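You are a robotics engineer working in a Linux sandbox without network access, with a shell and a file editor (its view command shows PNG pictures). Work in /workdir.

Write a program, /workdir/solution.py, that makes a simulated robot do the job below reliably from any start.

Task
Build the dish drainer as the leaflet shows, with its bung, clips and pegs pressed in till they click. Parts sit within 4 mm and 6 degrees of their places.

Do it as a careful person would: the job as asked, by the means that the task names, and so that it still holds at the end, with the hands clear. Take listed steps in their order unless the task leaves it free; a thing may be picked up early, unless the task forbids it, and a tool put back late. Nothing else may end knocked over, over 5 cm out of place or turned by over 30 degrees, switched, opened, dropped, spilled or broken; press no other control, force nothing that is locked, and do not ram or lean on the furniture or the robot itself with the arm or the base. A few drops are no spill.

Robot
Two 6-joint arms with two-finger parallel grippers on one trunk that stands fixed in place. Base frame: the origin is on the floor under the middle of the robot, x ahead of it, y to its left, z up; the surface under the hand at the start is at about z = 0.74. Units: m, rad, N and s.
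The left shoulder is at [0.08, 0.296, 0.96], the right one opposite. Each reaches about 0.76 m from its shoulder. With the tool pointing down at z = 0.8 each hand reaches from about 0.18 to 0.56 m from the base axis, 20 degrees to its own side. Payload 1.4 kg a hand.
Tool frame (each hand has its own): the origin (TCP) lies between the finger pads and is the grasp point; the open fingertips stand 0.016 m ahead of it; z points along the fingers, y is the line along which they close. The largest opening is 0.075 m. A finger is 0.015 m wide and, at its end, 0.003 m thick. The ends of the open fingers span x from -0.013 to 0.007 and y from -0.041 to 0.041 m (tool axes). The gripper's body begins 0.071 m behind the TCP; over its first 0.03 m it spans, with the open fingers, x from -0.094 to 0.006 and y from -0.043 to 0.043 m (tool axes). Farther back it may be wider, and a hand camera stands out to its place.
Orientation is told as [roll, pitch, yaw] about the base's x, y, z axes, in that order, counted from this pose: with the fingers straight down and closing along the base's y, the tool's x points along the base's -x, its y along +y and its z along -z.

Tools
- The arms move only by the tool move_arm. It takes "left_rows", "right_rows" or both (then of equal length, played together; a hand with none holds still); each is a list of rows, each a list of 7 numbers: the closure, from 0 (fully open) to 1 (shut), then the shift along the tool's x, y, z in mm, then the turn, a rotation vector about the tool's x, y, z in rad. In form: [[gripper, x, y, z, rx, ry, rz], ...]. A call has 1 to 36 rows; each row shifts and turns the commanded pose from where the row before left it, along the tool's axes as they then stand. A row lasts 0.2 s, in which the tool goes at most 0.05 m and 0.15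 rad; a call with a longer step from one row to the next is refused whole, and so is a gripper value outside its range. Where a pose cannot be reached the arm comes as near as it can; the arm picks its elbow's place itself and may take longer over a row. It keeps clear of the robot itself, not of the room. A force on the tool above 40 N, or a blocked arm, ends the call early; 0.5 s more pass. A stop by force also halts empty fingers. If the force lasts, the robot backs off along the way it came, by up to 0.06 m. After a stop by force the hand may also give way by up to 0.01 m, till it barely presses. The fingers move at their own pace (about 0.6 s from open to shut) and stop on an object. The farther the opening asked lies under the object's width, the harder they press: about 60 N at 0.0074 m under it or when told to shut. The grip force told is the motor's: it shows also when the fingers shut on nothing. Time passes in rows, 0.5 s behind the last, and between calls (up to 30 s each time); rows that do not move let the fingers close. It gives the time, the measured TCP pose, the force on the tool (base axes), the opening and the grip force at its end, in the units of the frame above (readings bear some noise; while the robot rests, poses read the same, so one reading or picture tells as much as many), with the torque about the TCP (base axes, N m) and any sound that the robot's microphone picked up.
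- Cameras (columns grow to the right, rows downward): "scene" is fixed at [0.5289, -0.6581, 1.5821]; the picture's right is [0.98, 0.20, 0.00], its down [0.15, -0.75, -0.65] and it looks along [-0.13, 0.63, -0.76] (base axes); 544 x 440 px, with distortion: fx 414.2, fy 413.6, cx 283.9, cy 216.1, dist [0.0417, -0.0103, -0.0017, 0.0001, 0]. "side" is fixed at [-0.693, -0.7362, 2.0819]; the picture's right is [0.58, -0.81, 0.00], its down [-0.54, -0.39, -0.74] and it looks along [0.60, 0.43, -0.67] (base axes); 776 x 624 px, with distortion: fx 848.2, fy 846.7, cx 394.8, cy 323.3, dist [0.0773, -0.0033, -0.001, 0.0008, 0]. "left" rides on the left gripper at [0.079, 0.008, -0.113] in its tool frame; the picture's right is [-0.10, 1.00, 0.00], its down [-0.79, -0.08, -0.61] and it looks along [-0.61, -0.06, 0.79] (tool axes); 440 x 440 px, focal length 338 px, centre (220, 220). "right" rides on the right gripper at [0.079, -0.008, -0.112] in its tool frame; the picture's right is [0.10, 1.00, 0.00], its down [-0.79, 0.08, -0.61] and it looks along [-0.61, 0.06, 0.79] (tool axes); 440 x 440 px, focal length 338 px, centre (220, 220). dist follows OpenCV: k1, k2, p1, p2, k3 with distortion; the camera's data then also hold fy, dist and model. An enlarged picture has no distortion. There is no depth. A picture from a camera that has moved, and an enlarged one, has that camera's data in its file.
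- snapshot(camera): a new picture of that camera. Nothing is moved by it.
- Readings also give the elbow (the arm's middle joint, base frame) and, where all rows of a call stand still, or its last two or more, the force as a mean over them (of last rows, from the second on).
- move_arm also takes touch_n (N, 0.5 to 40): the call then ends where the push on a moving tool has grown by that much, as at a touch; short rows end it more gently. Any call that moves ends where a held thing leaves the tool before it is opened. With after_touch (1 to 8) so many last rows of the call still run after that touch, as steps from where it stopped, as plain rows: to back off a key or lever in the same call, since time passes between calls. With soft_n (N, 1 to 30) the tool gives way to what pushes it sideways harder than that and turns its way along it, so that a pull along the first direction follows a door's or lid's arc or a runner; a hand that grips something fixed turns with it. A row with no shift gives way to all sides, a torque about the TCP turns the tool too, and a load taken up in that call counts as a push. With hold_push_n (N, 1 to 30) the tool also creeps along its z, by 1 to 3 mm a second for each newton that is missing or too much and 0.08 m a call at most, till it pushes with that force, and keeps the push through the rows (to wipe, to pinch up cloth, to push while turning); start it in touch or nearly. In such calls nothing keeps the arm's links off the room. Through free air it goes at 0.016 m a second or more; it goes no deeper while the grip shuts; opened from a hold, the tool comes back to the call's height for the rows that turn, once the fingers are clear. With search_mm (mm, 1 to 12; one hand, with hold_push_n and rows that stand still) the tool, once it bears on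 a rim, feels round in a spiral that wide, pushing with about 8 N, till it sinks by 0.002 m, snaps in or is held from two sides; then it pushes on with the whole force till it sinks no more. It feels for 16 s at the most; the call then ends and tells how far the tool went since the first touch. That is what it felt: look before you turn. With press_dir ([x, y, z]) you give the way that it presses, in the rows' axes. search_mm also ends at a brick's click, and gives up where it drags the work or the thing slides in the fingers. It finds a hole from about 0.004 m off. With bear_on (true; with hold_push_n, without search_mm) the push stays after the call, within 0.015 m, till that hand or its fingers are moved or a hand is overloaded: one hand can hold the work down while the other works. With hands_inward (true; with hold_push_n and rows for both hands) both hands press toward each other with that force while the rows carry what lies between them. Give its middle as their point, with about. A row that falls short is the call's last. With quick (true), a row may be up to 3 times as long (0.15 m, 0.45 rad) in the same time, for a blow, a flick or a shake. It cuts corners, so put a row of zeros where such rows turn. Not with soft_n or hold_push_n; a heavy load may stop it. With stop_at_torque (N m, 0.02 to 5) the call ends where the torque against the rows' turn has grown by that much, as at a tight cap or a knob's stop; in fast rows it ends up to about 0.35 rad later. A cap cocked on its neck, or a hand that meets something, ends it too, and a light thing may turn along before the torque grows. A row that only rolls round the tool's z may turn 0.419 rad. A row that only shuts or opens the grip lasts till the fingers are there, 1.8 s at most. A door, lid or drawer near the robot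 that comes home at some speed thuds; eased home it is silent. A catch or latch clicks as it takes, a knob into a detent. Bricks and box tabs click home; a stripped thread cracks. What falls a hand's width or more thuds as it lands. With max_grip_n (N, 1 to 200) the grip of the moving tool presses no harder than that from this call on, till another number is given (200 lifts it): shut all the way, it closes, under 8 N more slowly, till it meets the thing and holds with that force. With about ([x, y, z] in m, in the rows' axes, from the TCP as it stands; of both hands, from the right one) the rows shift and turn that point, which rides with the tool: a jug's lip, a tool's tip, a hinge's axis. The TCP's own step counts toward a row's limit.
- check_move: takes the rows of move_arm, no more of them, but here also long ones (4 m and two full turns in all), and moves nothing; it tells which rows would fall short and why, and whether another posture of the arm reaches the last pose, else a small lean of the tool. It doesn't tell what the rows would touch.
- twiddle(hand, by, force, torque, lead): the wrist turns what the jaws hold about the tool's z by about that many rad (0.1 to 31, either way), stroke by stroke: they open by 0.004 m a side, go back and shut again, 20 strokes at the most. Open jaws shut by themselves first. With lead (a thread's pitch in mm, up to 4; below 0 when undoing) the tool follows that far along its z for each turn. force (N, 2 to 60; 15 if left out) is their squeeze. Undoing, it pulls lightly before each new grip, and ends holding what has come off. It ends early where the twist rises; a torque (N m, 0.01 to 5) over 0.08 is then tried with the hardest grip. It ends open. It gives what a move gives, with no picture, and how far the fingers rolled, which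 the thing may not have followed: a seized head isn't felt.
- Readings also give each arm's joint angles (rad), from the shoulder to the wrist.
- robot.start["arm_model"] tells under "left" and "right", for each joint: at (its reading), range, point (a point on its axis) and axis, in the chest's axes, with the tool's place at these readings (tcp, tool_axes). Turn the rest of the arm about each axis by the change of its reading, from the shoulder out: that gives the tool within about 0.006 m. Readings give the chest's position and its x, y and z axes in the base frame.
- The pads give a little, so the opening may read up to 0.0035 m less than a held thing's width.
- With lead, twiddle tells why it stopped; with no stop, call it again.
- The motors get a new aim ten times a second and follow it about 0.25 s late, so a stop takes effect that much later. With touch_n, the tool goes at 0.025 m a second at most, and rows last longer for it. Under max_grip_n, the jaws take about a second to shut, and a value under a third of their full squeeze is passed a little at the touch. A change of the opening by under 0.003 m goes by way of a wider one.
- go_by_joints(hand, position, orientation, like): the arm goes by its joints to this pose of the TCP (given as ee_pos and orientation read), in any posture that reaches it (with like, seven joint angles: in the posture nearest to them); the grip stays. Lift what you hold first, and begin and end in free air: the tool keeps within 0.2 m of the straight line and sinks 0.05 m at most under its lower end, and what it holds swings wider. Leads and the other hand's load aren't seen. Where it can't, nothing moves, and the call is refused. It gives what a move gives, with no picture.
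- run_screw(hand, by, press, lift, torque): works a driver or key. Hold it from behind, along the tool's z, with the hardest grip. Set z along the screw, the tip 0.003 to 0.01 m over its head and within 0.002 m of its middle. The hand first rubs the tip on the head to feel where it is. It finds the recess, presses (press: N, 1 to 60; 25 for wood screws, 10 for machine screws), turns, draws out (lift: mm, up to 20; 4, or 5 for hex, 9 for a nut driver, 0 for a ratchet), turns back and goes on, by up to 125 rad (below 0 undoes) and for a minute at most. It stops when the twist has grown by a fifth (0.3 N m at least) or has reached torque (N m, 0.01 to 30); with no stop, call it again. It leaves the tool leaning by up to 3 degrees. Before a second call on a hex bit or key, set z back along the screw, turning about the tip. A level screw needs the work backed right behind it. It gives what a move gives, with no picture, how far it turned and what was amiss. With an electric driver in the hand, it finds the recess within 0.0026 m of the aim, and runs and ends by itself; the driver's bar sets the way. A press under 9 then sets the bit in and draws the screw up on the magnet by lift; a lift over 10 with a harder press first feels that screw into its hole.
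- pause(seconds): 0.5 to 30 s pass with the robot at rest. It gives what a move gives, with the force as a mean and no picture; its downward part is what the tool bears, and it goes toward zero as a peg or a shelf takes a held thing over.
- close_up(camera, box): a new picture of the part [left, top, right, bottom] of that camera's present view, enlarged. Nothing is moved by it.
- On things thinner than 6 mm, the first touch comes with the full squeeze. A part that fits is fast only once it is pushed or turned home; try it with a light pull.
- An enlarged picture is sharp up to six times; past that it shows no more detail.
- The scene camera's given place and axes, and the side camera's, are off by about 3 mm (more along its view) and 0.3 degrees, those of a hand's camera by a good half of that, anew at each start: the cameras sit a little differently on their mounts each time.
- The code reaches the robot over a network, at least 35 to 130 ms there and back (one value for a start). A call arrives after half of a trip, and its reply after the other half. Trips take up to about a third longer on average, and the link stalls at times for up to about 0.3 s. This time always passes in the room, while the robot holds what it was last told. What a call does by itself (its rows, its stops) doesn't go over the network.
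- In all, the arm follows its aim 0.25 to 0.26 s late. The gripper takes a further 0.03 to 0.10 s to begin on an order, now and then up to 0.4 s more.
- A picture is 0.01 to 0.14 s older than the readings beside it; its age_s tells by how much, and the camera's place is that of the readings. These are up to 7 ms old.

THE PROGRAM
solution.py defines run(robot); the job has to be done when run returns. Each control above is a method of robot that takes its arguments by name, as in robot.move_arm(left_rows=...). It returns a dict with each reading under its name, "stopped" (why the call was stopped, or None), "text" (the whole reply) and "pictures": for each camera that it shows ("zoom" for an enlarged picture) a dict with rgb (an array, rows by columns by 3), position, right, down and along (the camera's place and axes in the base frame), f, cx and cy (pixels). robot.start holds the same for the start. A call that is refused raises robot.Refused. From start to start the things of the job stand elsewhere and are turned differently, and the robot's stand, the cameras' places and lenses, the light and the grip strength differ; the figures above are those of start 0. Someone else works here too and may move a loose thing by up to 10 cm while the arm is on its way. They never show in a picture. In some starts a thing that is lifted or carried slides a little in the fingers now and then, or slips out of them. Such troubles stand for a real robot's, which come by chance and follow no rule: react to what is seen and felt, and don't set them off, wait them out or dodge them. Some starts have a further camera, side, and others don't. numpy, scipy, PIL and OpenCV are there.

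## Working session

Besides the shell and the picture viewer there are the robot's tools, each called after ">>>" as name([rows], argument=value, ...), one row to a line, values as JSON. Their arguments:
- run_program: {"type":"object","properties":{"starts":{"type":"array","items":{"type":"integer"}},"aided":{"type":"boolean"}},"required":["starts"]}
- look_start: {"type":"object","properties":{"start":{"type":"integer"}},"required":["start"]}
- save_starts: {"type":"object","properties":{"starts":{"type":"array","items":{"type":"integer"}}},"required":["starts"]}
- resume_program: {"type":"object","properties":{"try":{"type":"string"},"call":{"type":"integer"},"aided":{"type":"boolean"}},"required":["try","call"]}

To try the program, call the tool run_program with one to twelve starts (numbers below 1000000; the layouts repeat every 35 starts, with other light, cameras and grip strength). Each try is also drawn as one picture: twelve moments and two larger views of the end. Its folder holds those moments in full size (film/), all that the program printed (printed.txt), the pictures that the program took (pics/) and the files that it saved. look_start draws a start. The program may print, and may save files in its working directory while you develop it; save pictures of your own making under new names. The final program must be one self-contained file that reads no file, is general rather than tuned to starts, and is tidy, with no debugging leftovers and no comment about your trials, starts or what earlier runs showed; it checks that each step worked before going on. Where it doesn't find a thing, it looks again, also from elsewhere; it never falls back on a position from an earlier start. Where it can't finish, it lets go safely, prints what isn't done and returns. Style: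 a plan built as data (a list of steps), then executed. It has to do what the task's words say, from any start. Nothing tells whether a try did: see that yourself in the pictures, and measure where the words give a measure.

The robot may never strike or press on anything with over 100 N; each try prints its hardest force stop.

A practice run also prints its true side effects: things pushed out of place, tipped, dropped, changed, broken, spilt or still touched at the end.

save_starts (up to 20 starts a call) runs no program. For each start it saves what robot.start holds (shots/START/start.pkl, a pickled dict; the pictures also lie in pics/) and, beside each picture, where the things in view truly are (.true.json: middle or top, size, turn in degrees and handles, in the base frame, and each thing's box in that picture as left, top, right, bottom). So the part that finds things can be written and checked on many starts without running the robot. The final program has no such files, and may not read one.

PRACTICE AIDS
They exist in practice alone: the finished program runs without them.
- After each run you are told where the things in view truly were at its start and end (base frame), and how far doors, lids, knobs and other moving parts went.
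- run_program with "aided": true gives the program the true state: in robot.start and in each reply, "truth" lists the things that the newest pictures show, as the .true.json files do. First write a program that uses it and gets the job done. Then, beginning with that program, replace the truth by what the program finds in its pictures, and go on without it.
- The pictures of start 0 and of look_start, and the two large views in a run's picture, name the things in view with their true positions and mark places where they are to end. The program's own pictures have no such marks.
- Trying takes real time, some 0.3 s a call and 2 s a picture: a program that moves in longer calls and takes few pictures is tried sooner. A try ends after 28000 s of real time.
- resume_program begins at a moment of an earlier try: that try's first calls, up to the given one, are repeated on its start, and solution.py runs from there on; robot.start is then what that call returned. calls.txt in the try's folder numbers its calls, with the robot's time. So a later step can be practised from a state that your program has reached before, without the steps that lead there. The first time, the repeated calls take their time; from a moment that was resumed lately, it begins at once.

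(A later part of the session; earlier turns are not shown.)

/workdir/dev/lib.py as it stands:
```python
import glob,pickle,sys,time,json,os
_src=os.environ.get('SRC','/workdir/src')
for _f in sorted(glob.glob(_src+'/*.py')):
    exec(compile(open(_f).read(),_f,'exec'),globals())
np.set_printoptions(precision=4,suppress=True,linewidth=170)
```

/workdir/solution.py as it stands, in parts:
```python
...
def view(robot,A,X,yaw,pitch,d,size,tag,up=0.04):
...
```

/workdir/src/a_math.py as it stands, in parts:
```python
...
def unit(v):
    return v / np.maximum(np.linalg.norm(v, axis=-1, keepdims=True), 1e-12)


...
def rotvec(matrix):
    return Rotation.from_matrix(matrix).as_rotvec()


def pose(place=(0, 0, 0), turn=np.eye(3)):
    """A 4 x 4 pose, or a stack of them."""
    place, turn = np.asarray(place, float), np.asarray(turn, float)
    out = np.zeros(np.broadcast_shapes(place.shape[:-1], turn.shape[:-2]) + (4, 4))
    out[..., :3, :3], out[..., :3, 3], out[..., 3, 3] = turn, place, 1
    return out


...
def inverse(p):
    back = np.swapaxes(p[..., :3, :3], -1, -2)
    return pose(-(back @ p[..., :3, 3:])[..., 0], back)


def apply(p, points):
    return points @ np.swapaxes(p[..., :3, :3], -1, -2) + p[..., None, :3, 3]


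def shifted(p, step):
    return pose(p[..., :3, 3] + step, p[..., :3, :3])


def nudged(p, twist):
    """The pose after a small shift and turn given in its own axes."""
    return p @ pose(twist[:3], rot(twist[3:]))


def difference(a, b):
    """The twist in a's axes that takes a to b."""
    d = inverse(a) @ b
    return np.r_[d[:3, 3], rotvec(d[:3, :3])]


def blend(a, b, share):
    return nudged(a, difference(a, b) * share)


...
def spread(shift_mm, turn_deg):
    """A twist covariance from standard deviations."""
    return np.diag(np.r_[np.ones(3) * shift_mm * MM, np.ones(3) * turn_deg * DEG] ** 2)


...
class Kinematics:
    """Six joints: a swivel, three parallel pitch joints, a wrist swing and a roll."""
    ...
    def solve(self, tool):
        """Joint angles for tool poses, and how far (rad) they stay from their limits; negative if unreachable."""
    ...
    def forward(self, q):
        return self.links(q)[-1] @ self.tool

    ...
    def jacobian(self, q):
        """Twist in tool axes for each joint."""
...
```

```bash
cd /workdir; cat > src/b_geom.py <<'E'

# ---------------------------------------------------------------- shapes

COLOURS = {
    "table": (105, 128, 98), "plastic": (190, 180, 168), "hole": (75, 70, 65), "brown": (112, 88, 68),
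    "wood": (165, 120, 75), "black": (42, 39, 38), "steel": (85, 82, 78), "blue": (25, 75, 135),
    "robot": (38, 35, 33), "paper": (200, 192, 182),
}


class Solid:
    """A convex piece, from its corners in mm."""

    def __init__(self, corners, colour):
        self.corners = np.array(corners, float) * MM
        self.colour = np.array(COLOURS[colour], float)
        hull = ConvexHull(self.corners)
        self.planes = hull.equations[np.unique(hull.equations.round(5) + 0.0, axis=0, return_index=True)[1]]
        self.low, self.high = self.corners.min(0), self.corners.max(0)
        normals = hull.equations[:, :3]
        self.edges = [(np.delete(hull.simplices[i], k), normals[i], normals[j])
                      for i, row in enumerate(hull.neighbors) for k, j in enumerate(row)
                      if i < j and normals[i] @ normals[j] < 0.9999]


class Shape:
    """A rigid thing made of convex pieces."""

    def __init__(self, solids):
        self.solids = solids
        self.corners = np.vstack([s.corners for s in solids])
        firsts = np.cumsum([0] + [len(s.corners) for s in solids])
        self.ends = np.array([e[0] + first for s, first in zip(solids, firsts) for e in s.edges])
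        self.faces = np.array([e[1:] for s in solids for e in s.edges])
        self.sharp = (self.faces[:, 0] * self.faces[:, 1]).sum(1) < 0.8
        self.low, self.high = self.corners.min(0), self.corners.max(0)
        self.middle = (self.low + self.high) / 2
        self.frame = np.array(list(itertools.product(*zip(self.low, self.high))))

    def skin(self, step):
        """Points about `step` apart along all edges."""
        a, b = self.corners[self.ends[:, 0]], self.corners[self.ends[:, 1]]
        counts = np.ceil(np.linalg.norm(b - a, axis=1) / step * 2).astype(int) + 1
        points = np.vstack([np.linspace(p, q, n) for p, q, n in zip(a, b, counts)])
        return points[np.unique(np.floor(points / step), axis=0, return_index=True)[1]]

    def distance(self, points, within):
        """How far points (in its own axes) are from it, a little underrated and capped."""
        out = np.full(len(points), within)
        near = np.flatnonzero(((points > self.low - within) & (points < self.high + within)).all(1))
        for s in self.solids if len(near) else ():
            inside = near[((points[near] > s.low - within) & (points[near] < s.high + within)).all(1)]
            gaps = (points[inside] @ s.planes[:, :3].T + s.planes[:, 3]).max(1)
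            out[inside] = np.minimum(out[inside], gaps)
        return out


def box(xs, ys, zs, colour):
    return Solid(list(itertools.product(xs, ys, zs)), colour)


def about(middle, size):
    return middle - size / 2, middle + size / 2


def turned(profile, colour, centre=(0, 0, 0), axis=Z, sides=24):
    """A convex body of revolution from (place along the axis, diameter) pairs."""
    u = unit(np.cross(axis, X if abs(axis[0]) < 0.9 else Y))
    angles = np.arange(sides)[:, None] * 2 * np.pi / sides
    ring = np.cos(angles) * u + np.sin(angles) * np.cross(axis, u)
    return Solid(np.vstack([centre + axis * h + (ring * d / 2 if d else 0) for h, d in profile]), colour)


def walls(middle, inner, thick, zs, colour):
    """Four walls round a rectangular opening."""
    (x0, x1), (y0, y1) = about(middle[0], inner[0]), about(middle[1], inner[1])
    return [box((x0 - thick, x1 + thick), ys, zs, colour) for ys in ((y0 - thick, y0), (y1, y1 + thick))] + \
           [box(xs, (y0, y1), zs, colour) for xs in ((x0 - thick, x0), (x1, x1 + thick))]


def socket(x, y, zs, outer, inner, colour):
    return [turned([(zs[0], outer), (zs[1], outer)], colour, (x, y, 0)),
            turned([(zs[0], 0), (zs[1] + 0.02, inner)], "hole", (x, y, 0))]

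E
cat > src/d_vision.py <<'E'

# ---------------------------------------------------------------- seeing known shapes in a picture

class View:
    """A picture without distortion, and the pinhole camera that took it."""

    def __init__(self, image, f, centre, place):
        self.image, self.f, self.centre, self.place = image, f, np.array(centre, float), place
        self.size = np.array(image.shape[1::-1])

    @classmethod
    def of(cls, picture):
        image, f, centre = picture["rgb"].astype(np.float32), picture["f"], (picture["cx"], picture["cy"])
        if "dist" in picture:
            lens = np.array([[f, 0, centre[0] - 0.5], [0, picture.get("fy", f), centre[1] - 0.5], [0, 0, 1]])
            plain = lens.copy()
            plain[1, 1] = f
            image = cv2.undistort(image, lens, np.array(picture["dist"], float), None, plain)
        axes = rot(rotvec(np.c_[picture["right"], picture["down"], picture["along"]]))
        return cls(image, f, centre, pose(picture["position"], axes))

    def shrunk(self, times):
        if times == 1:
            return self
        width, height = self.size // times
        image = cv2.resize(self.image[:height * times, :width * times], (width, height), interpolation=cv2.INTER_AREA)
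        return View(image, self.f / times, self.centre / times, self.place)

    def project(self, points):
        """Pixels of points given in the camera's axes."""
        return points[..., :2] / np.maximum(points[..., 2:], 1e-3) * self.f + self.centre

    def rays(self, pixels):
        return np.c_[(pixels - self.centre) / self.f, np.ones(len(pixels))]

    def holds(self, pixels, margin=0):
        return ((pixels > margin) & (pixels < self.size - margin)).all(-1)

    def cast(self, scene, pixels):
        """What pixels would show of a scene of (shape, pose in the camera's axes): index, depth and normal, colour."""
        rays = self.rays(pixels)
        index, depth = np.full(len(rays), -1), np.full(len(rays), 9.0)
        normal, colour = np.zeros((len(rays), 3)), np.full((len(rays), 3), 80.0)

        def covered(corners, among):
            if corners[:, 2].min() < 0.005:
                return among[:len(among) * (corners[:, 2].max() > 0)]
            spots, mine = self.project(corners), pixels[among]
            return among[((mine >= spots.min(0) - 0.01) & (mine <= spots.max(0) + 0.01)).all(1)]

        for number, (shape, place) in enumerate(scene):
            near = covered(apply(place, shape.frame), np.arange(len(rays)))
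            for solid in shape.solids if len(near) else ():
                mine = covered(apply(place, solid.corners), near)
                if not len(mine):
                    continue
                normals = solid.planes[:, :3] @ place[:3, :3].T
                slope = rays[mine] @ normals.T
                meet = (normals @ place[:3, 3] - solid.planes[:, 3]) / np.where(slope == 0, 1e-12, slope)
                entries = np.where(slope < 0, meet, -np.inf)
                enter, leave = entries.max(1), np.where(slope >= 0, meet, np.inf).min(1)
                hit = (enter < leave) & (enter > 0) & (enter < depth[mine])
                mine = mine[hit]
                index[mine], depth[mine], colour[mine] = number, enter[hit], solid.colour
                normal[mine] = normals[entries[hit].argmax(1)]
        return index, depth, normal, colour

    def sample(self, pixels):
        spots = (pixels - 0.5).astype(np.float32)
        return cv2.remap(self.image, spots[..., 0], spots[..., 1], cv2.INTER_LINEAR, borderMode=cv2.BORDER_REPLICATE)


class Outline:
    """Points along the visible edges of a scene's first shape, and the contrast to be expected across each."""

    def __init__(self, view, scene, most=500):
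        shape, place = scene[0]
        corners = apply(place, shape.corners)
        a, b = corners[shape.ends[:, 0]], corners[shape.ends[:, 1]]
        facing = (shape.faces @ place[:3, :3].T * a[:, None]).sum(2) < 0
        drawn = np.flatnonzero(((facing[:, 0] != facing[:, 1]) | (facing.all(1) & shape.sharp))
                               & (np.minimum(a[:, 2], b[:, 2]) > 0.02))
        lengths = np.linalg.norm(view.project(a[drawn]) - view.project(b[drawn]), axis=1)
        marks = np.r_[0, np.cumsum(lengths)]
        along = np.interp(np.arange(0.5, marks[-1], max(1.5, marks[-1] / 30000)), marks, np.arange(len(marks)))
        edge, share = drawn[along.astype(int)], (along % 1)[:, None]
        points = a[edge] + share * (b - a)[edge]
        keep = np.flatnonzero(view.holds(view.project(points), 3))
        keep = keep[::max(1, len(keep) // (2 * most))]
        edge, share, points = edge[keep], share[keep], points[keep]
        pixels = view.project(points)
        across = unit(view.project(points + 1e-4 * unit(b - a)[edge]) - pixels)[:, ::-1] * [1, -1]

        probes = pixels + np.array([0, -1.2, 1.2, -4, 4])[:, None, None] * across
        index, depth, normal, colour = (v.reshape(5, len(pixels), *v.shape[1:])
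                                        for v in view.cast(scene, probes.reshape(-1, 2)))
        nearer = points[:, 2] - depth
        hidden = (nearer[0] > 0.6 * MM) | ((index[1:] != 0) & (nearer[1:] > 4 * MM)).any(0)
        off_plane = ((view.rays(probes[1]) * depth[1, :, None] - view.rays(probes[2]) * depth[2, :, None])
                     * normal[1]).sum(1)
        alike = (colour[1] == colour[2]).all(1)
        smooth = alike & ((normal[1] * normal[2]).sum(1) > 0.8) & (abs(off_plane) < 1.5 * MM)
        shade = 0.62 + 0.38 * np.clip(normal @ view.place[2, :3], -0.3, 1)
        shade *= np.where(nearer < -3 * MM, 0.88, 1)
        lit = colour * shade[..., None]
        contrast = np.linalg.norm(lit[2] - lit[1], axis=1) / (np.linalg.norm(lit[2] + lit[1], axis=1) / 2 + 40)
        keep = np.flatnonzero(~hidden & ~smooth & (contrast > 0.03))
        keep = keep[np.linspace(0, len(keep) - 1, min(len(keep), most)).astype(int)]

        self.view, self.count = view, len(keep)
        self.edge, self.share, self.points = edge[keep], share[keep], points[keep]
        self.pixels, self.across = pixels[keep], across[keep]
        self.change = unit(lit[2] - lit[1])[keep]
        self.doubt = np.where(alike | (contrast < 0.2), 0.5, 0.12)[keep]
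        self.weight = np.clip(contrast[keep] / 0.4, 0.25, 1) * np.where(alike[keep], 0.6, 1)
        self.own = apply(inverse(place), self.points)
        z = self.points[:, 2:]
        self.pull = np.c_[self.across, -(self.across * self.points[:, :2] / z).sum(1)] * view.f / z @ place[:3, :3]
        self.jacobian = np.c_[self.pull, np.cross(self.own, self.pull)]

    def search(self, reach):
        """Look across each point for edges: their strength (0 to 1) and exact offset, for each pixel of offset."""
        offsets = np.arange(-reach - 2, reach + 3)
        line = self.pixels[:, None] + offsets[:, None] * self.across[:, None]
        beside = self.across[:, None, ::-1] * [1, -1]
        profile = sum(self.view.sample(line + k * beside) for k in (-1.5, 0, 1.5)) / 3
        slope = (profile[:, 2:] - profile[:, :-2]) / 2
        doubt = self.doubt[:, None]
        steep = np.maximum((slope * self.change[:, None]).sum(2), 0) * (1 - doubt)
        steep += np.linalg.norm(slope, axis=2) * doubt
        before, here, after = steep[:, :-2], steep[:, 1:-1], steep[:, 2:]
        peak = (here > before) & (here >= after) & self.view.holds(line[:, 2:-2], 2)
        sharp = np.maximum(here - 1.0, 0) / (np.linalg.norm(profile[:, 2:-2], axis=2) + 50)
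        self.strength = np.where(peak, sharp ** 2 / (sharp ** 2 + 0.025 ** 2) * (0.7 + 0.3 * np.tanh(sharp * 6)), 0)
        self.offset = offsets[2:-2] + np.where(peak, (after - before) / np.maximum(4 * here - 2 * (before + after), 1e-6), 0)
        self.reach = reach

    def support(self, blur):
        """For each point and pixel of offset, how well an edge nearby would agree."""
        steps = np.arange(-self.reach, self.reach + 1)
        out = np.zeros_like(self.strength)
        for k in range(-int(2.5 * blur), int(2.5 * blur) + 1):
            gap = np.roll(self.offset, k, 1) - steps
            out = np.maximum(out, np.roll(self.strength, k, 1) * np.exp(-0.5 * (gap / blur) ** 2))
        return np.pad(out * self.weight[:, None] / self.weight.sum(), ((0, 0), (1, 1)))

    def match(self, moved, blur):
        """Each point's best edge near where it has moved: its offset, and its weight from 0 to 1."""
        agree = self.strength * np.exp(-0.5 * ((self.offset - moved[:, None]) / blur) ** 2)
        best = np.arange(self.count), agree.argmax(1)
        return self.offset[best], agree[best]


class Fit:
    """Where a scene's first shape is in a picture, starting from its expected pose and that pose's covariance."""

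    REACH = 12

    def __init__(self, view, scene, covariance):
        self.shape, self.expected = scene[0]
        self.place, self.others = self.expected, scene[1:]
        self.prior = np.linalg.inv(covariance + spread(0.05, 0.03))
        self.random = np.random.default_rng(0)
        self.score, self.count, self.surprise = 0.0, 0, 0.0
        edges = self._outline(view)
        if edges is None:
            return
        blur = np.sqrt(np.percentile((edges.jacobian @ covariance * edges.jacobian).sum(1), 80))
        extent = np.ptp(edges.pixels, axis=0).max()
        times = 1
        while 2.5 * blur > self.REACH * times and extent > 50 * times and times < 8:
            times *= 2
        reach = int(np.clip(3 * blur / times, 6, 2 * self.REACH))
        open_range = covariance + spread(0.05, 0.03)
        while times >= 1:
            small = view.shrunk(times)
            for coarse in (True, True, False)[0 if reach > 8 else 1:]:
                edges = self._outline(small, 250 if coarse else 500)
                if edges is None:
                    break
                edges.search(reach if coarse else 4)
                self._settle(edges, self._explore(edges, open_range) if coarse else np.zeros(6))
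            else:
                loose = edges.jacobian.T @ edges.jacobian / edges.count / 1.5 ** 2
                open_range, reach = np.linalg.inv(self.prior + loose), 8
            times //= 2
        if edges is None:
            self.score, self.count = 0.0, 0
        off = difference(self.expected, self.place)
        self.surprise = np.sqrt(off @ self.prior @ off)

    def _outline(self, view, most=120):
        edges = Outline(view, [(self.shape, self.place)] + self.others, most)
        return edges if edges.count >= 15 else None

    def _explore(self, edges, covariance):
        """Cross-entropy search for the twist that puts most edge points on edges."""
        off = difference(self.expected, self.place)
        mean, best = np.zeros(6), np.zeros(6)
        covariance = covariance * 1.5
        rows = np.arange(edges.count) * (2 * edges.reach + 3) + edges.reach + 1
        for blur, draws in ((2.5, 1500), (2.0, 700), (1.5, 400), (1.2, 400), (1.0, 300)):
            twists = mean + self.random.standard_normal((draws, 6)) @ np.linalg.cholesky(covariance).T
            twists[0], twists[1] = best, 0
            moved = np.clip(np.rint(twists @ edges.jacobian.T), -edges.reach - 1, edges.reach + 1).astype(int)
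            score = edges.support(blur).ravel()[rows + moved].sum(1)
            score -= 0.004 * ((twists + off) @ self.prior * (twists + off)).sum(1)
            elite = twists[np.argsort(-score)[:25]]
            best, mean = elite[0], elite[:8].mean(0)
            covariance = np.cov(elite.T) + 0.08 * covariance
        return best

    def _settle(self, edges, twist):
        """Weighted least squares; neighbouring points err together, so all of them count as a few dozen."""
        off = difference(self.expected, self.place)
        worth = min(40 / edges.weight.sum(), 0.3) / 0.6 ** 2
        for blur in (2.0, 1.5, 1.2, 1.0, 1.0, 1.0):
            offset, agree = edges.match(edges.jacobian @ twist, blur)
            weighted = edges.jacobian.T * agree * edges.weight * worth
            self.information = weighted @ edges.jacobian
            twist = np.linalg.solve(self.information + self.prior, weighted @ offset - self.prior @ off)
        self.gradient = weighted @ (offset - edges.jacobian @ twist)
        self.place = nudged(self.place, twist)
        self.score, self.count = agree @ edges.weight / edges.weight.sum(), edges.count
        self.centre = edges.own.mean(0)

E
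cat > dev/models.py <<'E'
from lib import *
def tray_shape(rim=11.5,rim_t=2.5,floor=4,slot_y=105,slot_l=182,slot_w=9,slot_t=3.5,slot_h=26,sock_y=-148,sock_p=50,sock_h=18,sock_d=20,sock_i=10,bung_x=-45,bung_y=0,bung_h=10,bung_d=30,bung_i=17,pock_y=149,pock_l=98,pock_w=48,pock_t=2.5,pock_h=13,W=210,L=350):
    s=[box(about(0,W),about(0,L),(0,floor),"plastic")]+walls((0,0),(W-2*rim_t,L-2*rim_t),rim_t,(floor,rim),"plastic")
    for y in (slot_y,-slot_y): s+=walls((0,y),(slot_l,slot_w),slot_t,(floor,slot_h),"plastic")
    for k in (-1.5,-.5,.5,1.5): s+=socket(k*sock_p,sock_y,(floor,sock_h),sock_d,sock_i,"plastic")
    s+=socket(bung_x,bung_y,(floor,bung_h),bung_d,bung_i,"plastic")
    s+=walls((0,pock_y),(pock_l,pock_w),pock_t,(floor,pock_h),"plastic")
    return Shape(s)
TABLE=Shape([box((-500,2000),(-1500,1500),(700,740),"table")])
def draw(view,scene,col=(255,0,255),img=None,scale=1,most=1500):
    if img is None: img=cv2.resize(np.clip(view.image*1.2,0,255).astype('uint8'),None,fx=scale,fy=scale,interpolation=cv2.INTER_CUBIC)
    e=Outline(view,scene,most)
    for u in (e.pixels*scale).astype(int): img[u[1],u[0]]=col
    return img
def save(ims,cols=3,name='m'):
    from PIL import Image
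    w=max(i.shape[1] for i in ims);h=max(i.shape[0] for i in ims);cols=min(cols,len(ims))
    W=np.zeros((h*((len(ims)+cols-1)//cols),w*cols,3),'uint8')
    for k,i in enumerate(ims): W[k//cols*h:k//cols*h+i.shape[0],k%cols*w:k%cols*w+i.shape[1]]=i
    Image.fromarray(W).save(f'/workdir/pics/{name}.png')
def seen(view,world): 
    b=inverse(view.place); return [(s,b@p) for s,p in world]
import inspect
def bundle(fn,obs,free,P=None,iters=5,sig=1.0):
    """obs: list of [view, place(cam axes), others]"""
    P=dict({k:v.default for k,v in inspect.signature(fn).parameters.items()},**(P or {}))
    P0=dict(P)
    for it in range(iters):
        sh=fn(**P); D=[(fn(**dict(P,**{k:P[k]+.01})).corners-sh.corners)/.01 for k in free]
        n=len(free); rows=[]
        for o in obs:
            e=Outline(o[0],[(sh,o[1])]+o[2],1500); e.search(7)
            en=sh.ends[e.edge]
            Jp=np.array([((d[en[:,0]]*(1-e.share)+d[en[:,1]]*e.share)*e.pull).sum(1) for d in D]).T
            rows.append((e,Jp))
        x=np.zeros(n+6*len(obs))
        for blur in ([3,2,2,1.5] if it<iters-2 else [1.5,1.2,1,1]):
            H=np.diag(np.r_[np.ones(n)/sig**2,np.tile([1e2]*3+[1e1]*3,len(obs))]); g=np.zeros(len(x)); g[:n]=[(P0[k]-P[k])/sig**2 for k in free]
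            sc=[]
            for i,(e,Jp) in enumerate(rows):
                J=np.c_[Jp,e.jacobian]; ix=np.r_[:n,n+6*i:n+6*i+6]
                off,ag=e.match(J@x[ix],blur); w=ag*e.weight*.3
                H[np.ix_(ix,ix)]+=J.T*w@J; g[ix]+=J.T@(w*off); sc.append(ag@e.weight/e.weight.sum())
            x=np.linalg.solve(H,g)
        for j,k in enumerate(free): P[k]+=x[j]
        for i,o in enumerate(obs): o[1]=nudged(o[1],x[n+6*i:n+6*i+6])
    sd=np.sqrt(np.diag(np.linalg.inv(H)))
    print('scores',np.round(sc,2)); print(', '.join('%s=%.2f(%.2f)'%(k,P[k],sd[j]) for j,k in enumerate(free)))
    return P
E
cat > /tmp/a.py <<'E'
import sys; sys.path.insert(0,'/workdir/dev')
from models import *
L=pickle.load(open('runs/006_start0/log.pkl','rb'))
print([(i,l['cam'],l['tag']) for i,l in enumerate(L)])
tray=tray_shape(); TP=pose([.4642,.0333,.74])
obs=[]
for i in (9,25,26,32,33,34,24):
    v=View.of(L[i]['pic']); t=time.time()
    f=Fit(v,seen(v,[(tray,TP),(TABLE,pose())]),spread(15,4) if L[i]['cam'] in HANDS else spread(6,.5))
    print(i,f.score,f.count,f.surprise,difference(f.expected,f.place),time.time()-t)
    obs.append([v,f.place,f.others])
import inspect
P=bundle(tray_shape,obs,[k for k in inspect.signature(tray_shape).parameters if k not in ('W',)])
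tray=tray_shape(**P)
save([draw(o[0],[(tray,o[1])]+o[2]) for o in obs[:6]])
E
python3 /tmp/a.py
```

```text
[(0, 'left', 'hclip'), (1, 'left', 'hclip'), (2, 'left', 'hclip'), (3, 'left', 'hclip'), (4, 'left', 'lclip'), (5, 'left', 'lclip'), (6, 'left', 'lclip'), (7, 'left', 'lclip'), (8, 'left', 'tray'), (9, 'left', 'tray'), (10, 'left', 'rods'), (11, 'left', 'rods'), (12, 'left', 'rods'), (13, 'left', 'rods'), (14, 'right', 'bung'), (15, 'right', 'bung'), (16, 'right', 'tray'), (17, 'right', 'tray'), (18, 'right', 'side'), (19, 'right', 'side'), (20, 'right', 'pegs'), (21, 'right', 'pegs'), (22, 'right', 'div'), (23, 'right', 'div'), (24, 'scene', ''), (25, 'scene', ''), (26, 'scene', ''), (27, 'scene', ''), (28, 'scene', ''), (29, 'scene', ''), (30, 'scene', ''), (31, 'scene', ''), (32, 'side', ''), (33, 'side', ''), (34, 'side', ''), (35, 'side', ''), (36, 'side', ''), (37, 'side', ''), (38, 'side', ''), (39, 'side', '')]
9 0.5563169779136012 500 1.478313407061449 [ 0.0042 -0.011   0.012  -0.0486 -0.0411  0.0219] 0.14040040969848633
25 0.6797159567005344 500 2.9494197878229103 [-0.0004 -0.0035  0.0003  0.0248 -0.0039 -0.0031] 0.1248171329498291
26 0.6349158405025442 500 0.9802593804974745 [-0.0006 -0.0033  0.0022 -0.0048 -0.002  -0.0035] 0.10963797569274902
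32 0.42564190900052856 500 0.7995108060262879 [-0.0007  0.0016  0.0008  0.0057  0.0024 -0.0019] 0.10013604164123535
33 0.3858082621365939 500 1.4128052222203031 [-0.0004  0.0021 -0.0005  0.0105  0.0033 -0.0046] 0.12578797340393066
34 0.22946667952378055 500 0.6300686450166367 [ 0.0002  0.0019 -0.0008 -0.0013  0.0031 -0.0033] 0.12941288948059082
24 0.7584428726006531 500 0.896435887560226 [-0.0006 -0.0031  0.0022 -0.0035 -0.0026 -0.0032] 0.07486200332641602
scores [0.73 0.79 0.79 0.54 0.63 0.36 0.85]
rim=11.20(0.17), rim_t=2.79(0.06), floor=2.59(0.18), slot_y=105.15(0.18), slot_l=181.61(0.20), slot_w=9.29(0.08), slot_t=4.42(0.06), slot_h=23.85(0.18), sock_y=-147.28(0.25), sock_p=49.97(0.09), sock_h=15.45(0.24), sock_d=19.33(0.19), sock_i=8.81(0.18), bung_x=-45.12(0.14), bung_y=-0.09(0.22), bung_h=8.64(0.27), bung_d=29.60(0.26), bung_i=16.78(0.17), pock_y=147.02(0.25), pock_l=98.27(0.20), pock_w=47.59(0.21), pock_t=2.45(0.10), pock_h=15.01(0.23), L=351.73(0.49)
```

View /workdir/pics/m.png

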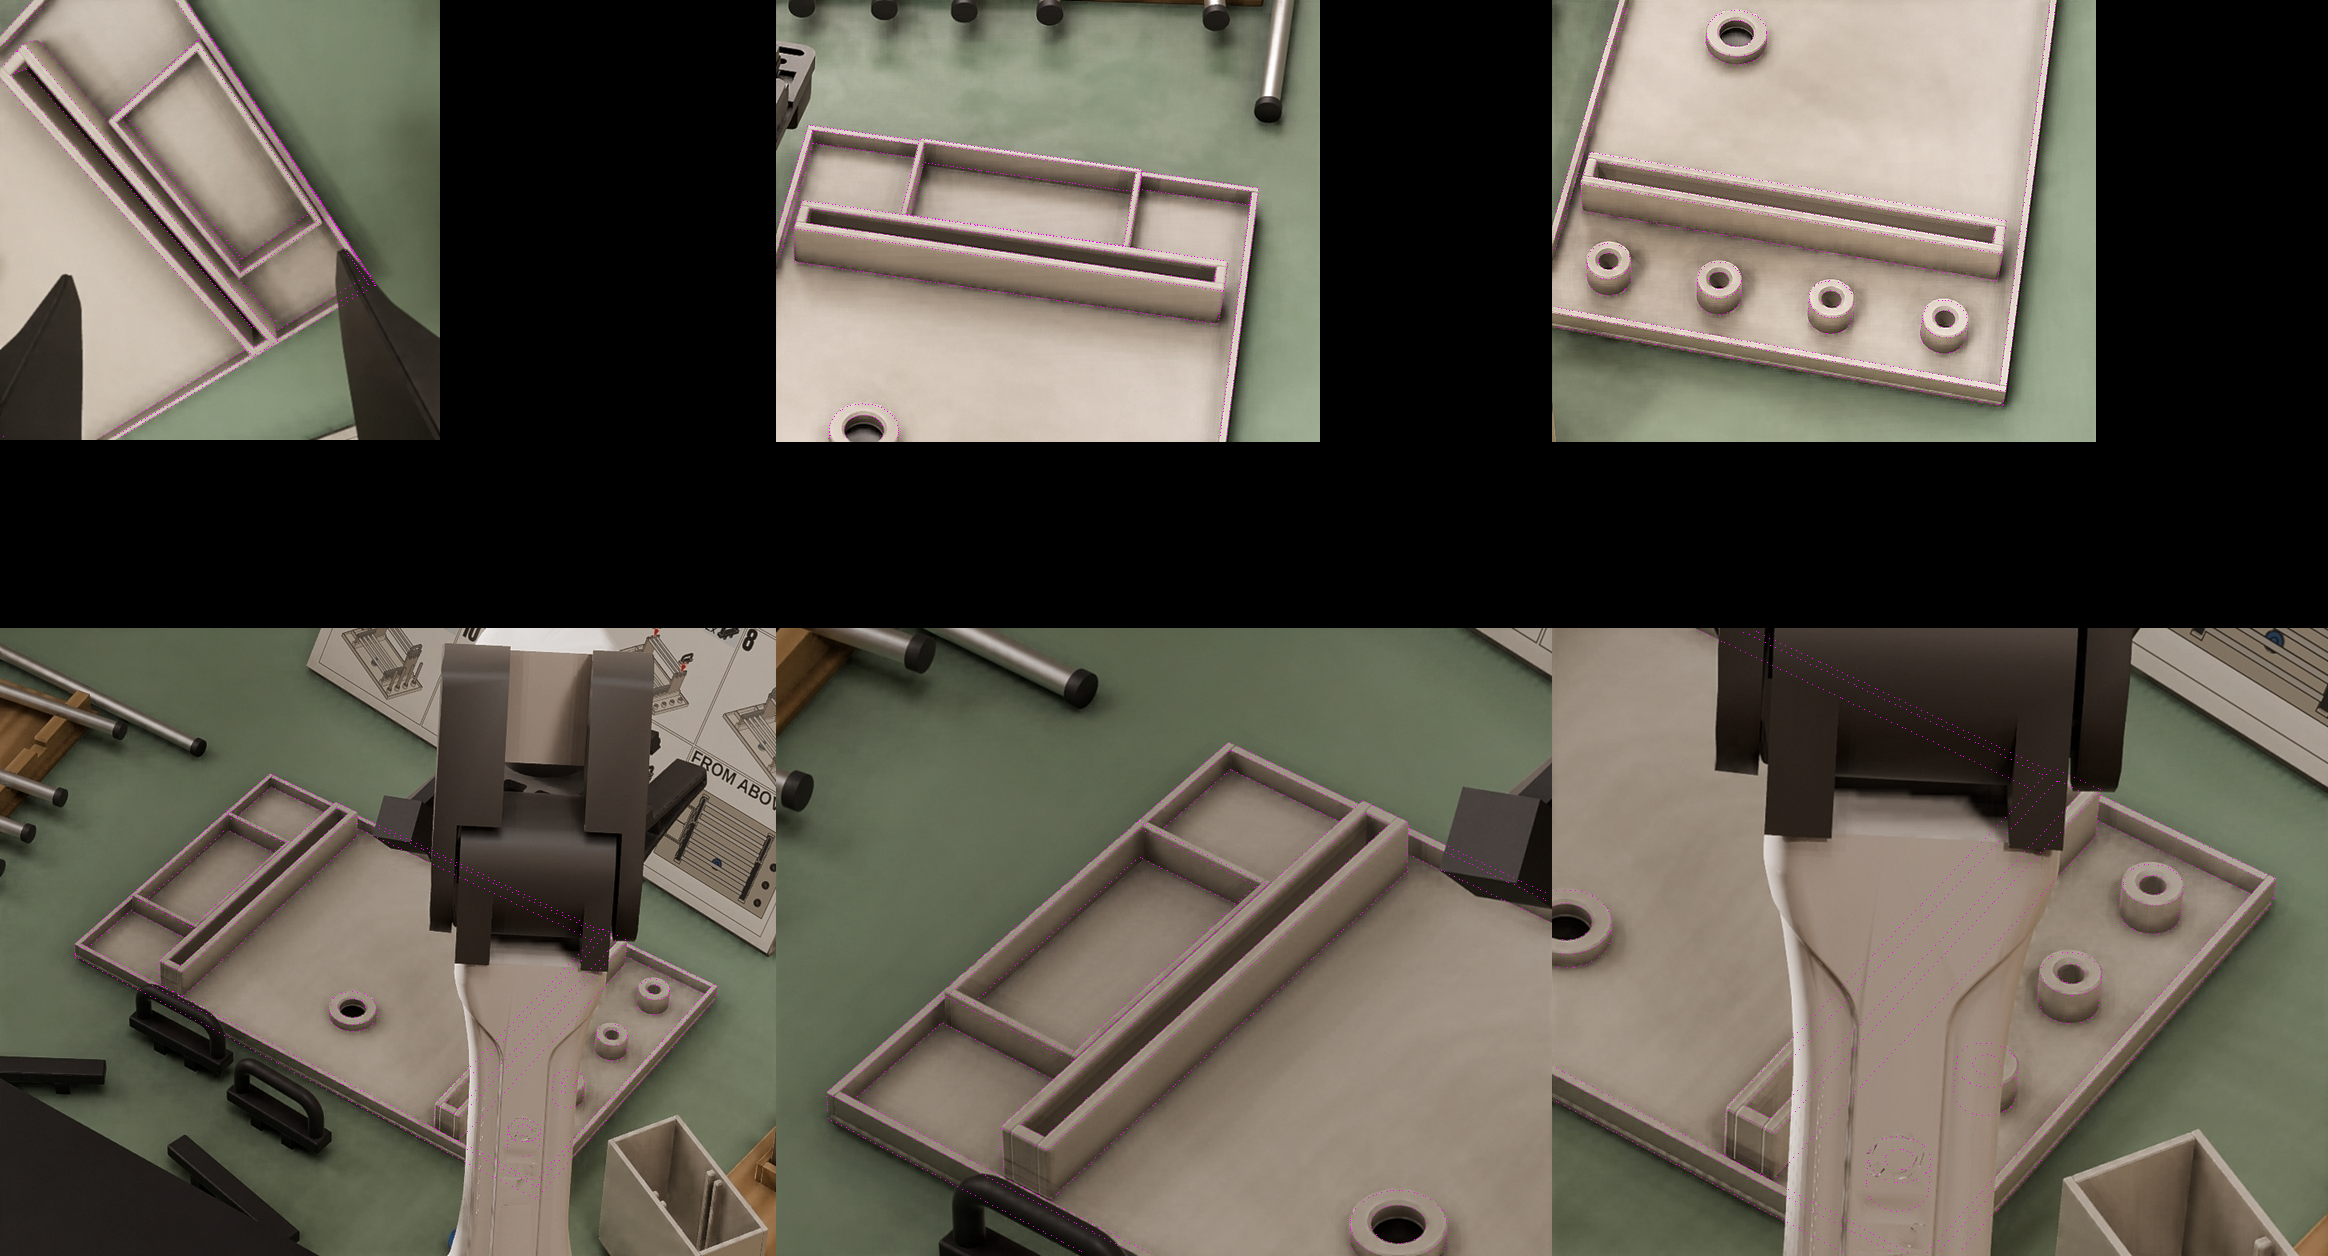

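```bash
cd /workdir; cat > dev/darm.py <<'E'
from models import *
def read_pose(r,h): return pose(r[h+'_ee_pos'],Rotation.from_euler('xyz',r[h+'_orientation']).as_matrix()@FINGERS_DOWN)
def tool(p,yaw=0,pitch=0,roll=0):
    return pose(p,Rotation.from_euler('xyz',[roll,pitch,yaw],degrees=True).as_matrix()@FINGERS_DOWN)
LOG=[]
class DArm:
    def __init__(s,robot,h):
        s.robot=robot;s.h=h;s.r=robot.start;s.cmd=read_pose(s.r,h);s.g=0.;s.kin=Kinematics(robot.start['arm_model'][h],pose(robot.start['chest position']))
    @property
    def P(s): return read_pose(s.r,s.h)
    @property
    def q(s): return np.array(s.r[s.h+'_joint angles'])[[0,1,3,4,5,6]]
    def run(s,poses,still=0,**k):
        rows=[];A=s.cmd
        for G in poses:
            d=difference(A,G); rows.append([float(x) for x in [s.g,*(d[:3]*1e3),*d[3:]]]); A=G
        rows+=[[s.g,0,0,0,0,0,0]]*still
        for i in range(0,len(rows),36):
            s.r=s.robot.move_arm(**{s.h+'_rows':rows[i:i+36]},**k)
            odd=[l for l in s.r['text'].split('\n') if not l.startswith(('left_','right_','chest','clock')) and 'joints allow' not in l]
            if odd: print('   >>',odd)
            if s.r['stopped'] or any('short' in l for l in odd):
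                s.cmd=s.P; return False
        s.cmd=A.copy()
        return True
    def line(s,G,step=.04,turn=.13,**k):
        d=difference(s.cmd,G); n=max(1,int(np.ceil(max(np.linalg.norm(d[:3])/step,np.linalg.norm(d[3:])/turn))))
        return s.run([blend(s.cmd,G,(i+1)/n) for i in range(n)],**k)
    def joint(s,G,**k):
        q0=s.kin.solve(s.cmd)[0];q1,room=s.kin.solve(G)
        if room<0.02: print('unreachable',q1); return False
        for n in range(2,200):
            Ps=s.kin.forward(np.linspace(q0,q1,n))
            if max(max(np.linalg.norm(d[:3])/.04,np.linalg.norm(d[3:])/.13) for d in map(difference,Ps[:-1],Ps[1:]))<1: break
        return s.run(list(Ps[1:-1])+[G],**k)
    def over(s,G,z=.95,**k):
        def up(P):
            for zz in np.arange(max(z,P[2,3]),P[2,3]-.001,-.01):
                U=shifted(P,Z*(zz-P[2,3]))
                if s.kin.solve(U)[1]>.03: return U
            return P
        return s.line(up(s.cmd)) and s.joint(up(G)) and s.line(G,**k)
    def grip(s,g,n=1,**k):
        s.g=g; s.run([],still=n,**k)
    def show(s,tag=''):
        h=s.h;r=s.r
        print(tag,h,'t',r['clock'],'p',s.P[:3,3],'err',((s.P[:3,3]-s.cmd[:3,3])*1e3).round(1),(difference(s.cmd,s.P)[3:]/DEG).round(1),'F',r.get(h+'_mean force',r[h+'_force']),'gap',r[h+'_finger_gap'],r[h+'_grasp_force'])
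def shot(robot,cam,box=None,arms=(),tag=''):
    r=robot.snapshot(camera=cam) if box is None else robot.close_up(camera=cam,box=box)
    p=list(r['pictures'].values())[0]
    LOG.append(dict(cam=cam,box=box,pic=p,tag=tag,truth=r.get('truth'),read={a.h:{k:v for k,v in a.r.items() if k not in('pictures','text','truth')} for a in arms},cmd={a.h:a.cmd for a in arms}))
    return p
def zoom_at(robot,cam,p,Xp,size,arms=(),tag=''):
    v=View.of(p); c=apply(inverse(v.place),np.array([Xp]))[0]; u=v.project(c); h=size/2/c[2]*v.f
    W,H=v.size; hx=h*W/H
    u=np.clip(u,[hx,h],[W-hx,H-h])
    return shot(robot,cam,[int(u[0]-hx),int(u[1]-h),int(u[0]+hx),int(u[1]+h)],arms,tag)
def dump(robot=None):
    pickle.dump(LOG,open('log.pkl','wb'))
    if robot: pickle.dump(robot.start,open('start.pkl','wb'))
def last(): return sorted(glob.glob('/workdir/runs/*'))[-1]
E
cat > solution.py <<'E'
import sys; sys.path.insert(0,'/workdir/dev')
from darm import *
def run(robot):
    L=DArm(robot,'left');R=DArm(robot,'right'); S=robot.start['pictures']
    rng=np.random.default_rng(1)
    ray=unit(np.array([-.61,0,.79])+np.array([.79,0,.61])*.3); cam=np.array([.079,0,-.113])
    park={'left':tool([.2,.55,1.0],50),'right':tool([.2,-.55,1.0],-50)}
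    R.joint(park['right']);L.joint(park['left'])
    for c in ('scene','side'):
        shot(robot,c); zoom_at(robot,c,S[c],[.464,.033,.75],.42,tag='tray')
    for A in (L,R):
        n=0
        while n<22:
            Xp=np.array([.464,.033,.745])+rng.uniform(-1,1,3)*[.08,.15,0]
            G=tool([0,0,0],rng.uniform(-120,120),rng.uniform(-35,35),rng.uniform(-35,35))
            G[:3,3]=Xp-G[:3,:3]@(cam+ray*rng.uniform(.22,.34))
            q,room=A.kin.solve(G)
            if room<.1 or G[2,3]<(.82 if G[1,3]>-.1 else .9) or G[0,3]<.33 or G[0,3]>.56 or (G@[-.1,0,-.07,1])[0]>.6 or (G@[-.1,0,-.07,1])[2]<.88: continue
            if not A.over(G,.93): continue
            shot(robot,A.h,None,[A],'cal'); n+=1
            if n%5==0:
                for d in ([3,0,0,0,0,0],[0,3,0,0,0,0],[0,0,3,0,0,0],[0,0,0,0,0,10],[-3,-3,-3,0,0,-10]):
                    A.line(nudged(A.cmd,np.array(d)*MM)); shot(robot,A.h,None,[A],'small')
        A.over(park[A.h],1.0)
    for yaw,pitch,roll in ((100,0,0),(10,0,0),(10,0,-50),(100,-50,0),(-80,0,0),(55,0,0)):
        G=tool([.42,-.33,1.02],yaw,pitch,roll)
        if R.joint(G):
            for g in (0,1):
                R.grip(g,2)
                for c in ('scene','side'):
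                    zoom_at(robot,c,S[c],apply(R.P,np.array([[-.02,0,-.07]]))[0],.26,[R],'grip%d'%g)
    for g in (0,.3,.6,.8,1):
        R.grip(g,3); shot(robot,'right',None,[R],'fing')
    dump(robot)
E
```

```text
(no output)
```

>>> run_program(starts=[0], aided=true)

```text
start 0: the program ran to its end; ended at 288 s after 285 calls; force stops 0; side effects: none; picture: runs/007_start0/film.png
truly, at the start (base frame, m): rack side middle [0.535, -0.256, 0.808], turned -94.0 degrees; rack side middle [0.53, -0.321, 0.808], turned -94.0 degrees; rack rod middle [0.28, 0.392, 0.761], turned -81.0 degrees; rack rod middle [0.319, 0.398, 0.761], turned -81.0 degrees; rack rod middle [0.359, 0.404, 0.761], turned -81.0 degrees; rack rod middle [0.397, 0.41, 0.761], turned -81.0 degrees; rack rod middle [0.438, 0.416, 0.761], turned -81.0 degrees; rack rod middle [0.566, 0.386, 0.746], turned -91.0 degrees; rack rod middle [0.517, 0.428, 0.761], turned -81.0 degrees; cutlery pot middle [0.343, -0.243, 0.79], turned -28.0 degrees; pot divider middle [0.366, -0.37, 0.798], turned -94.0 degrees; drain bung middle [0.3, -0.131, 0.752], turned -123.0 degrees; long clip middle [0.249, 0.167, 0.749], turned 33.0 degrees; handle clip middle [0.328, 0.103, 0.765], turned 0.0 degrees; long clip middle [0.246, 0.001, 0.749], turned -12.0 degrees; handle clip middle [0.311, 0.016, 0.765], turned -3.0 degrees
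truly, at the end (base frame, m): rack side middle [0.535, -0.256, 0.808], turned -94.0 degrees; rack side middle [0.53, -0.321, 0.808], turned -94.0 degrees; rack rod middle [0.28, 0.392, 0.761], turned -81.0 degrees; rack rod middle [0.319, 0.398, 0.761], turned -81.0 degrees; rack rod middle [0.359, 0.404, 0.761], turned -81.0 degrees; rack rod middle [0.397, 0.41, 0.761], turned -81.0 degrees; rack rod middle [0.438, 0.416, 0.761], turned -81.0 degrees; rack rod middle [0.566, 0.386, 0.746], turned -91.0 degrees; rack rod middle [0.517, 0.428, 0.761], turned -81.0 degrees; cutlery pot middle [0.343, -0.243, 0.79], turned -28.0 degrees; pot divider middle [0.366, -0.37, 0.798], turned -94.0 degrees; drain bung middle [0.3, -0.131, 0.752], turned -123.0 degrees; long clip middle [0.249, 0.167, 0.749], turned 33.0 degrees; handle clip middle [0.328, 0.103, 0.765], turned 0.0 degrees; long clip middle [0.246, 0.001, 0.749], turned -12.0 degrees; handle clip middle [0.311, 0.016, 0.765], turned -3.0 degrees
 something, up to 7 N']
   >> ['the left forearm leant on something, up to 7 N']
   >> ['the left forearm leant on something, up to 7 N']
   >> ['the left forearm leant on something, up to 7 N']
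   >> ['the left forearm leant on something, up to 8 N']
   >> ['the left forearm leant on something, up to 8 N']
   >> ['the left forearm leant on something, up to 8 N']
   >> ['the left forearm leant on something, up to 7 N']
   >> ['the left forearm leant on something, up to 7 N']
   >> ['the left forearm leant on something, up to 7 N']
   >> ['the left forearm leant on something, up to 7 N']
   >> ['the left forearm leant on something, up to 7 N']
   >> ['the left forearm leant on something, up to 7 N']
   >> ['the left forearm leant on something, up to 7 N']
   >> ['the left forearm leant on something, up to 7 N']
   >> ['the left forearm leant on something, up to 8 N']
   >> ['the left forearm leant on something, up to 7 N']
   >> ['the left forearm leant on something, up to 7 N']
   >> ['the left forearm leant on something, up to 7 N']
   >> ['the left forearm leant on something, up to 7 N']
   >> ['the left forearm leant on something, up to 7 N']
   >> ['the left forearm leant on something, up to 7 N']
   >> ['the left forearm leant on something, up to 7 N']
   >> ['the left forearm leant on something, up to 7 N']
   >> ['the left forearm leant on something, up to 7 N']
   >> ['the left forearm leant on something, up to 8 N']
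   >> ['the left forearm leant on something, up to 8 N']
   >> ['the left forearm leant on something, up to 7 N']
   >> ['the left forearm leant on something, up to 7 N']
   >> ['the left forearm leant on something, up to 8 N']
   >> ['the left forearm leant on something, up to 7 N']
unreachable [ 0.038   0.3298  1.2792  1.5326  1.5708 -1.7074]
unreachable [-0.055   0.5795  0.9109  1.6512  1.5708 -0.2296]
   >> ['the left forearm leant on something, up to 9 N']
   >> ['the left forearm leant on something, up to 8 N']
   >> ['the left forearm leant on something, up to 7 N']
unreachable [-0.326   0.7037  0.8524  2.105   0.8337 -2.2759]
unreachable [-0.1965  0.4301  1.139   1.5725  1.5708  1.1997]
unreachable [ 0.016   0.4798  1.0656  1.5962  1.5708 -0.944 ]
   >> ['the left forearm leant on something, up to 7 N']
   >> ['the left forearm leant on something, up to 6 N']
   >> ['the left forearm leant on something, up to 6 N']
   >> ['the left forearm leant on something, up to 6 N']
   >> ['the left forearm leant on something, up to 6 N']
```

```bash
cd /workdir; grep -v leant runs/007_start0/printed.txt | head; head -3 runs/007_start0/printed.txt; cat > /tmp/a.py <<'E'
import sys; sys.path.insert(0,'/workdir/dev')
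from darm import *
L=pickle.load(open('runs/007_start0/log.pkl','rb'))
print([(i,l['cam'],l['tag']) for i,l in enumerate(L) if l['tag'] not in('cal','small')])
save([L[0]['pic']['rgb'],L[2]['pic']['rgb']])
E
python3 /tmp/a.py
```

```text
unreachable [ 0.038   0.3298  1.2792  1.5326  1.5708 -1.7074]
unreachable [-0.055   0.5795  0.9109  1.6512  1.5708 -0.2296]
unreachable [-0.326   0.7037  0.8524  2.105   0.8337 -2.2759]
unreachable [-0.1965  0.4301  1.139   1.5725  1.5708  1.1997]
unreachable [ 0.016   0.4798  1.0656  1.5962  1.5708 -0.944 ]
   >> ['the left forearm leant on something, up to 5 N']
   >> ['the left forearm leant on something, up to 6 N']
   >> ['the left forearm leant on something, up to 5 N']
[(0, 'scene', ''), (1, 'scene', 'tray'), (2, 'side', ''), (3, 'side', 'tray'), (88, 'scene', 'grip0'), (89, 'side', 'grip0'), (90, 'scene', 'grip1'), (91, 'side', 'grip1'), (92, 'right', 'fing'), (93, 'right', 'fing'), (94, 'right', 'fing'), (95, 'right', 'fing'), (96, 'right', 'fing')]
```

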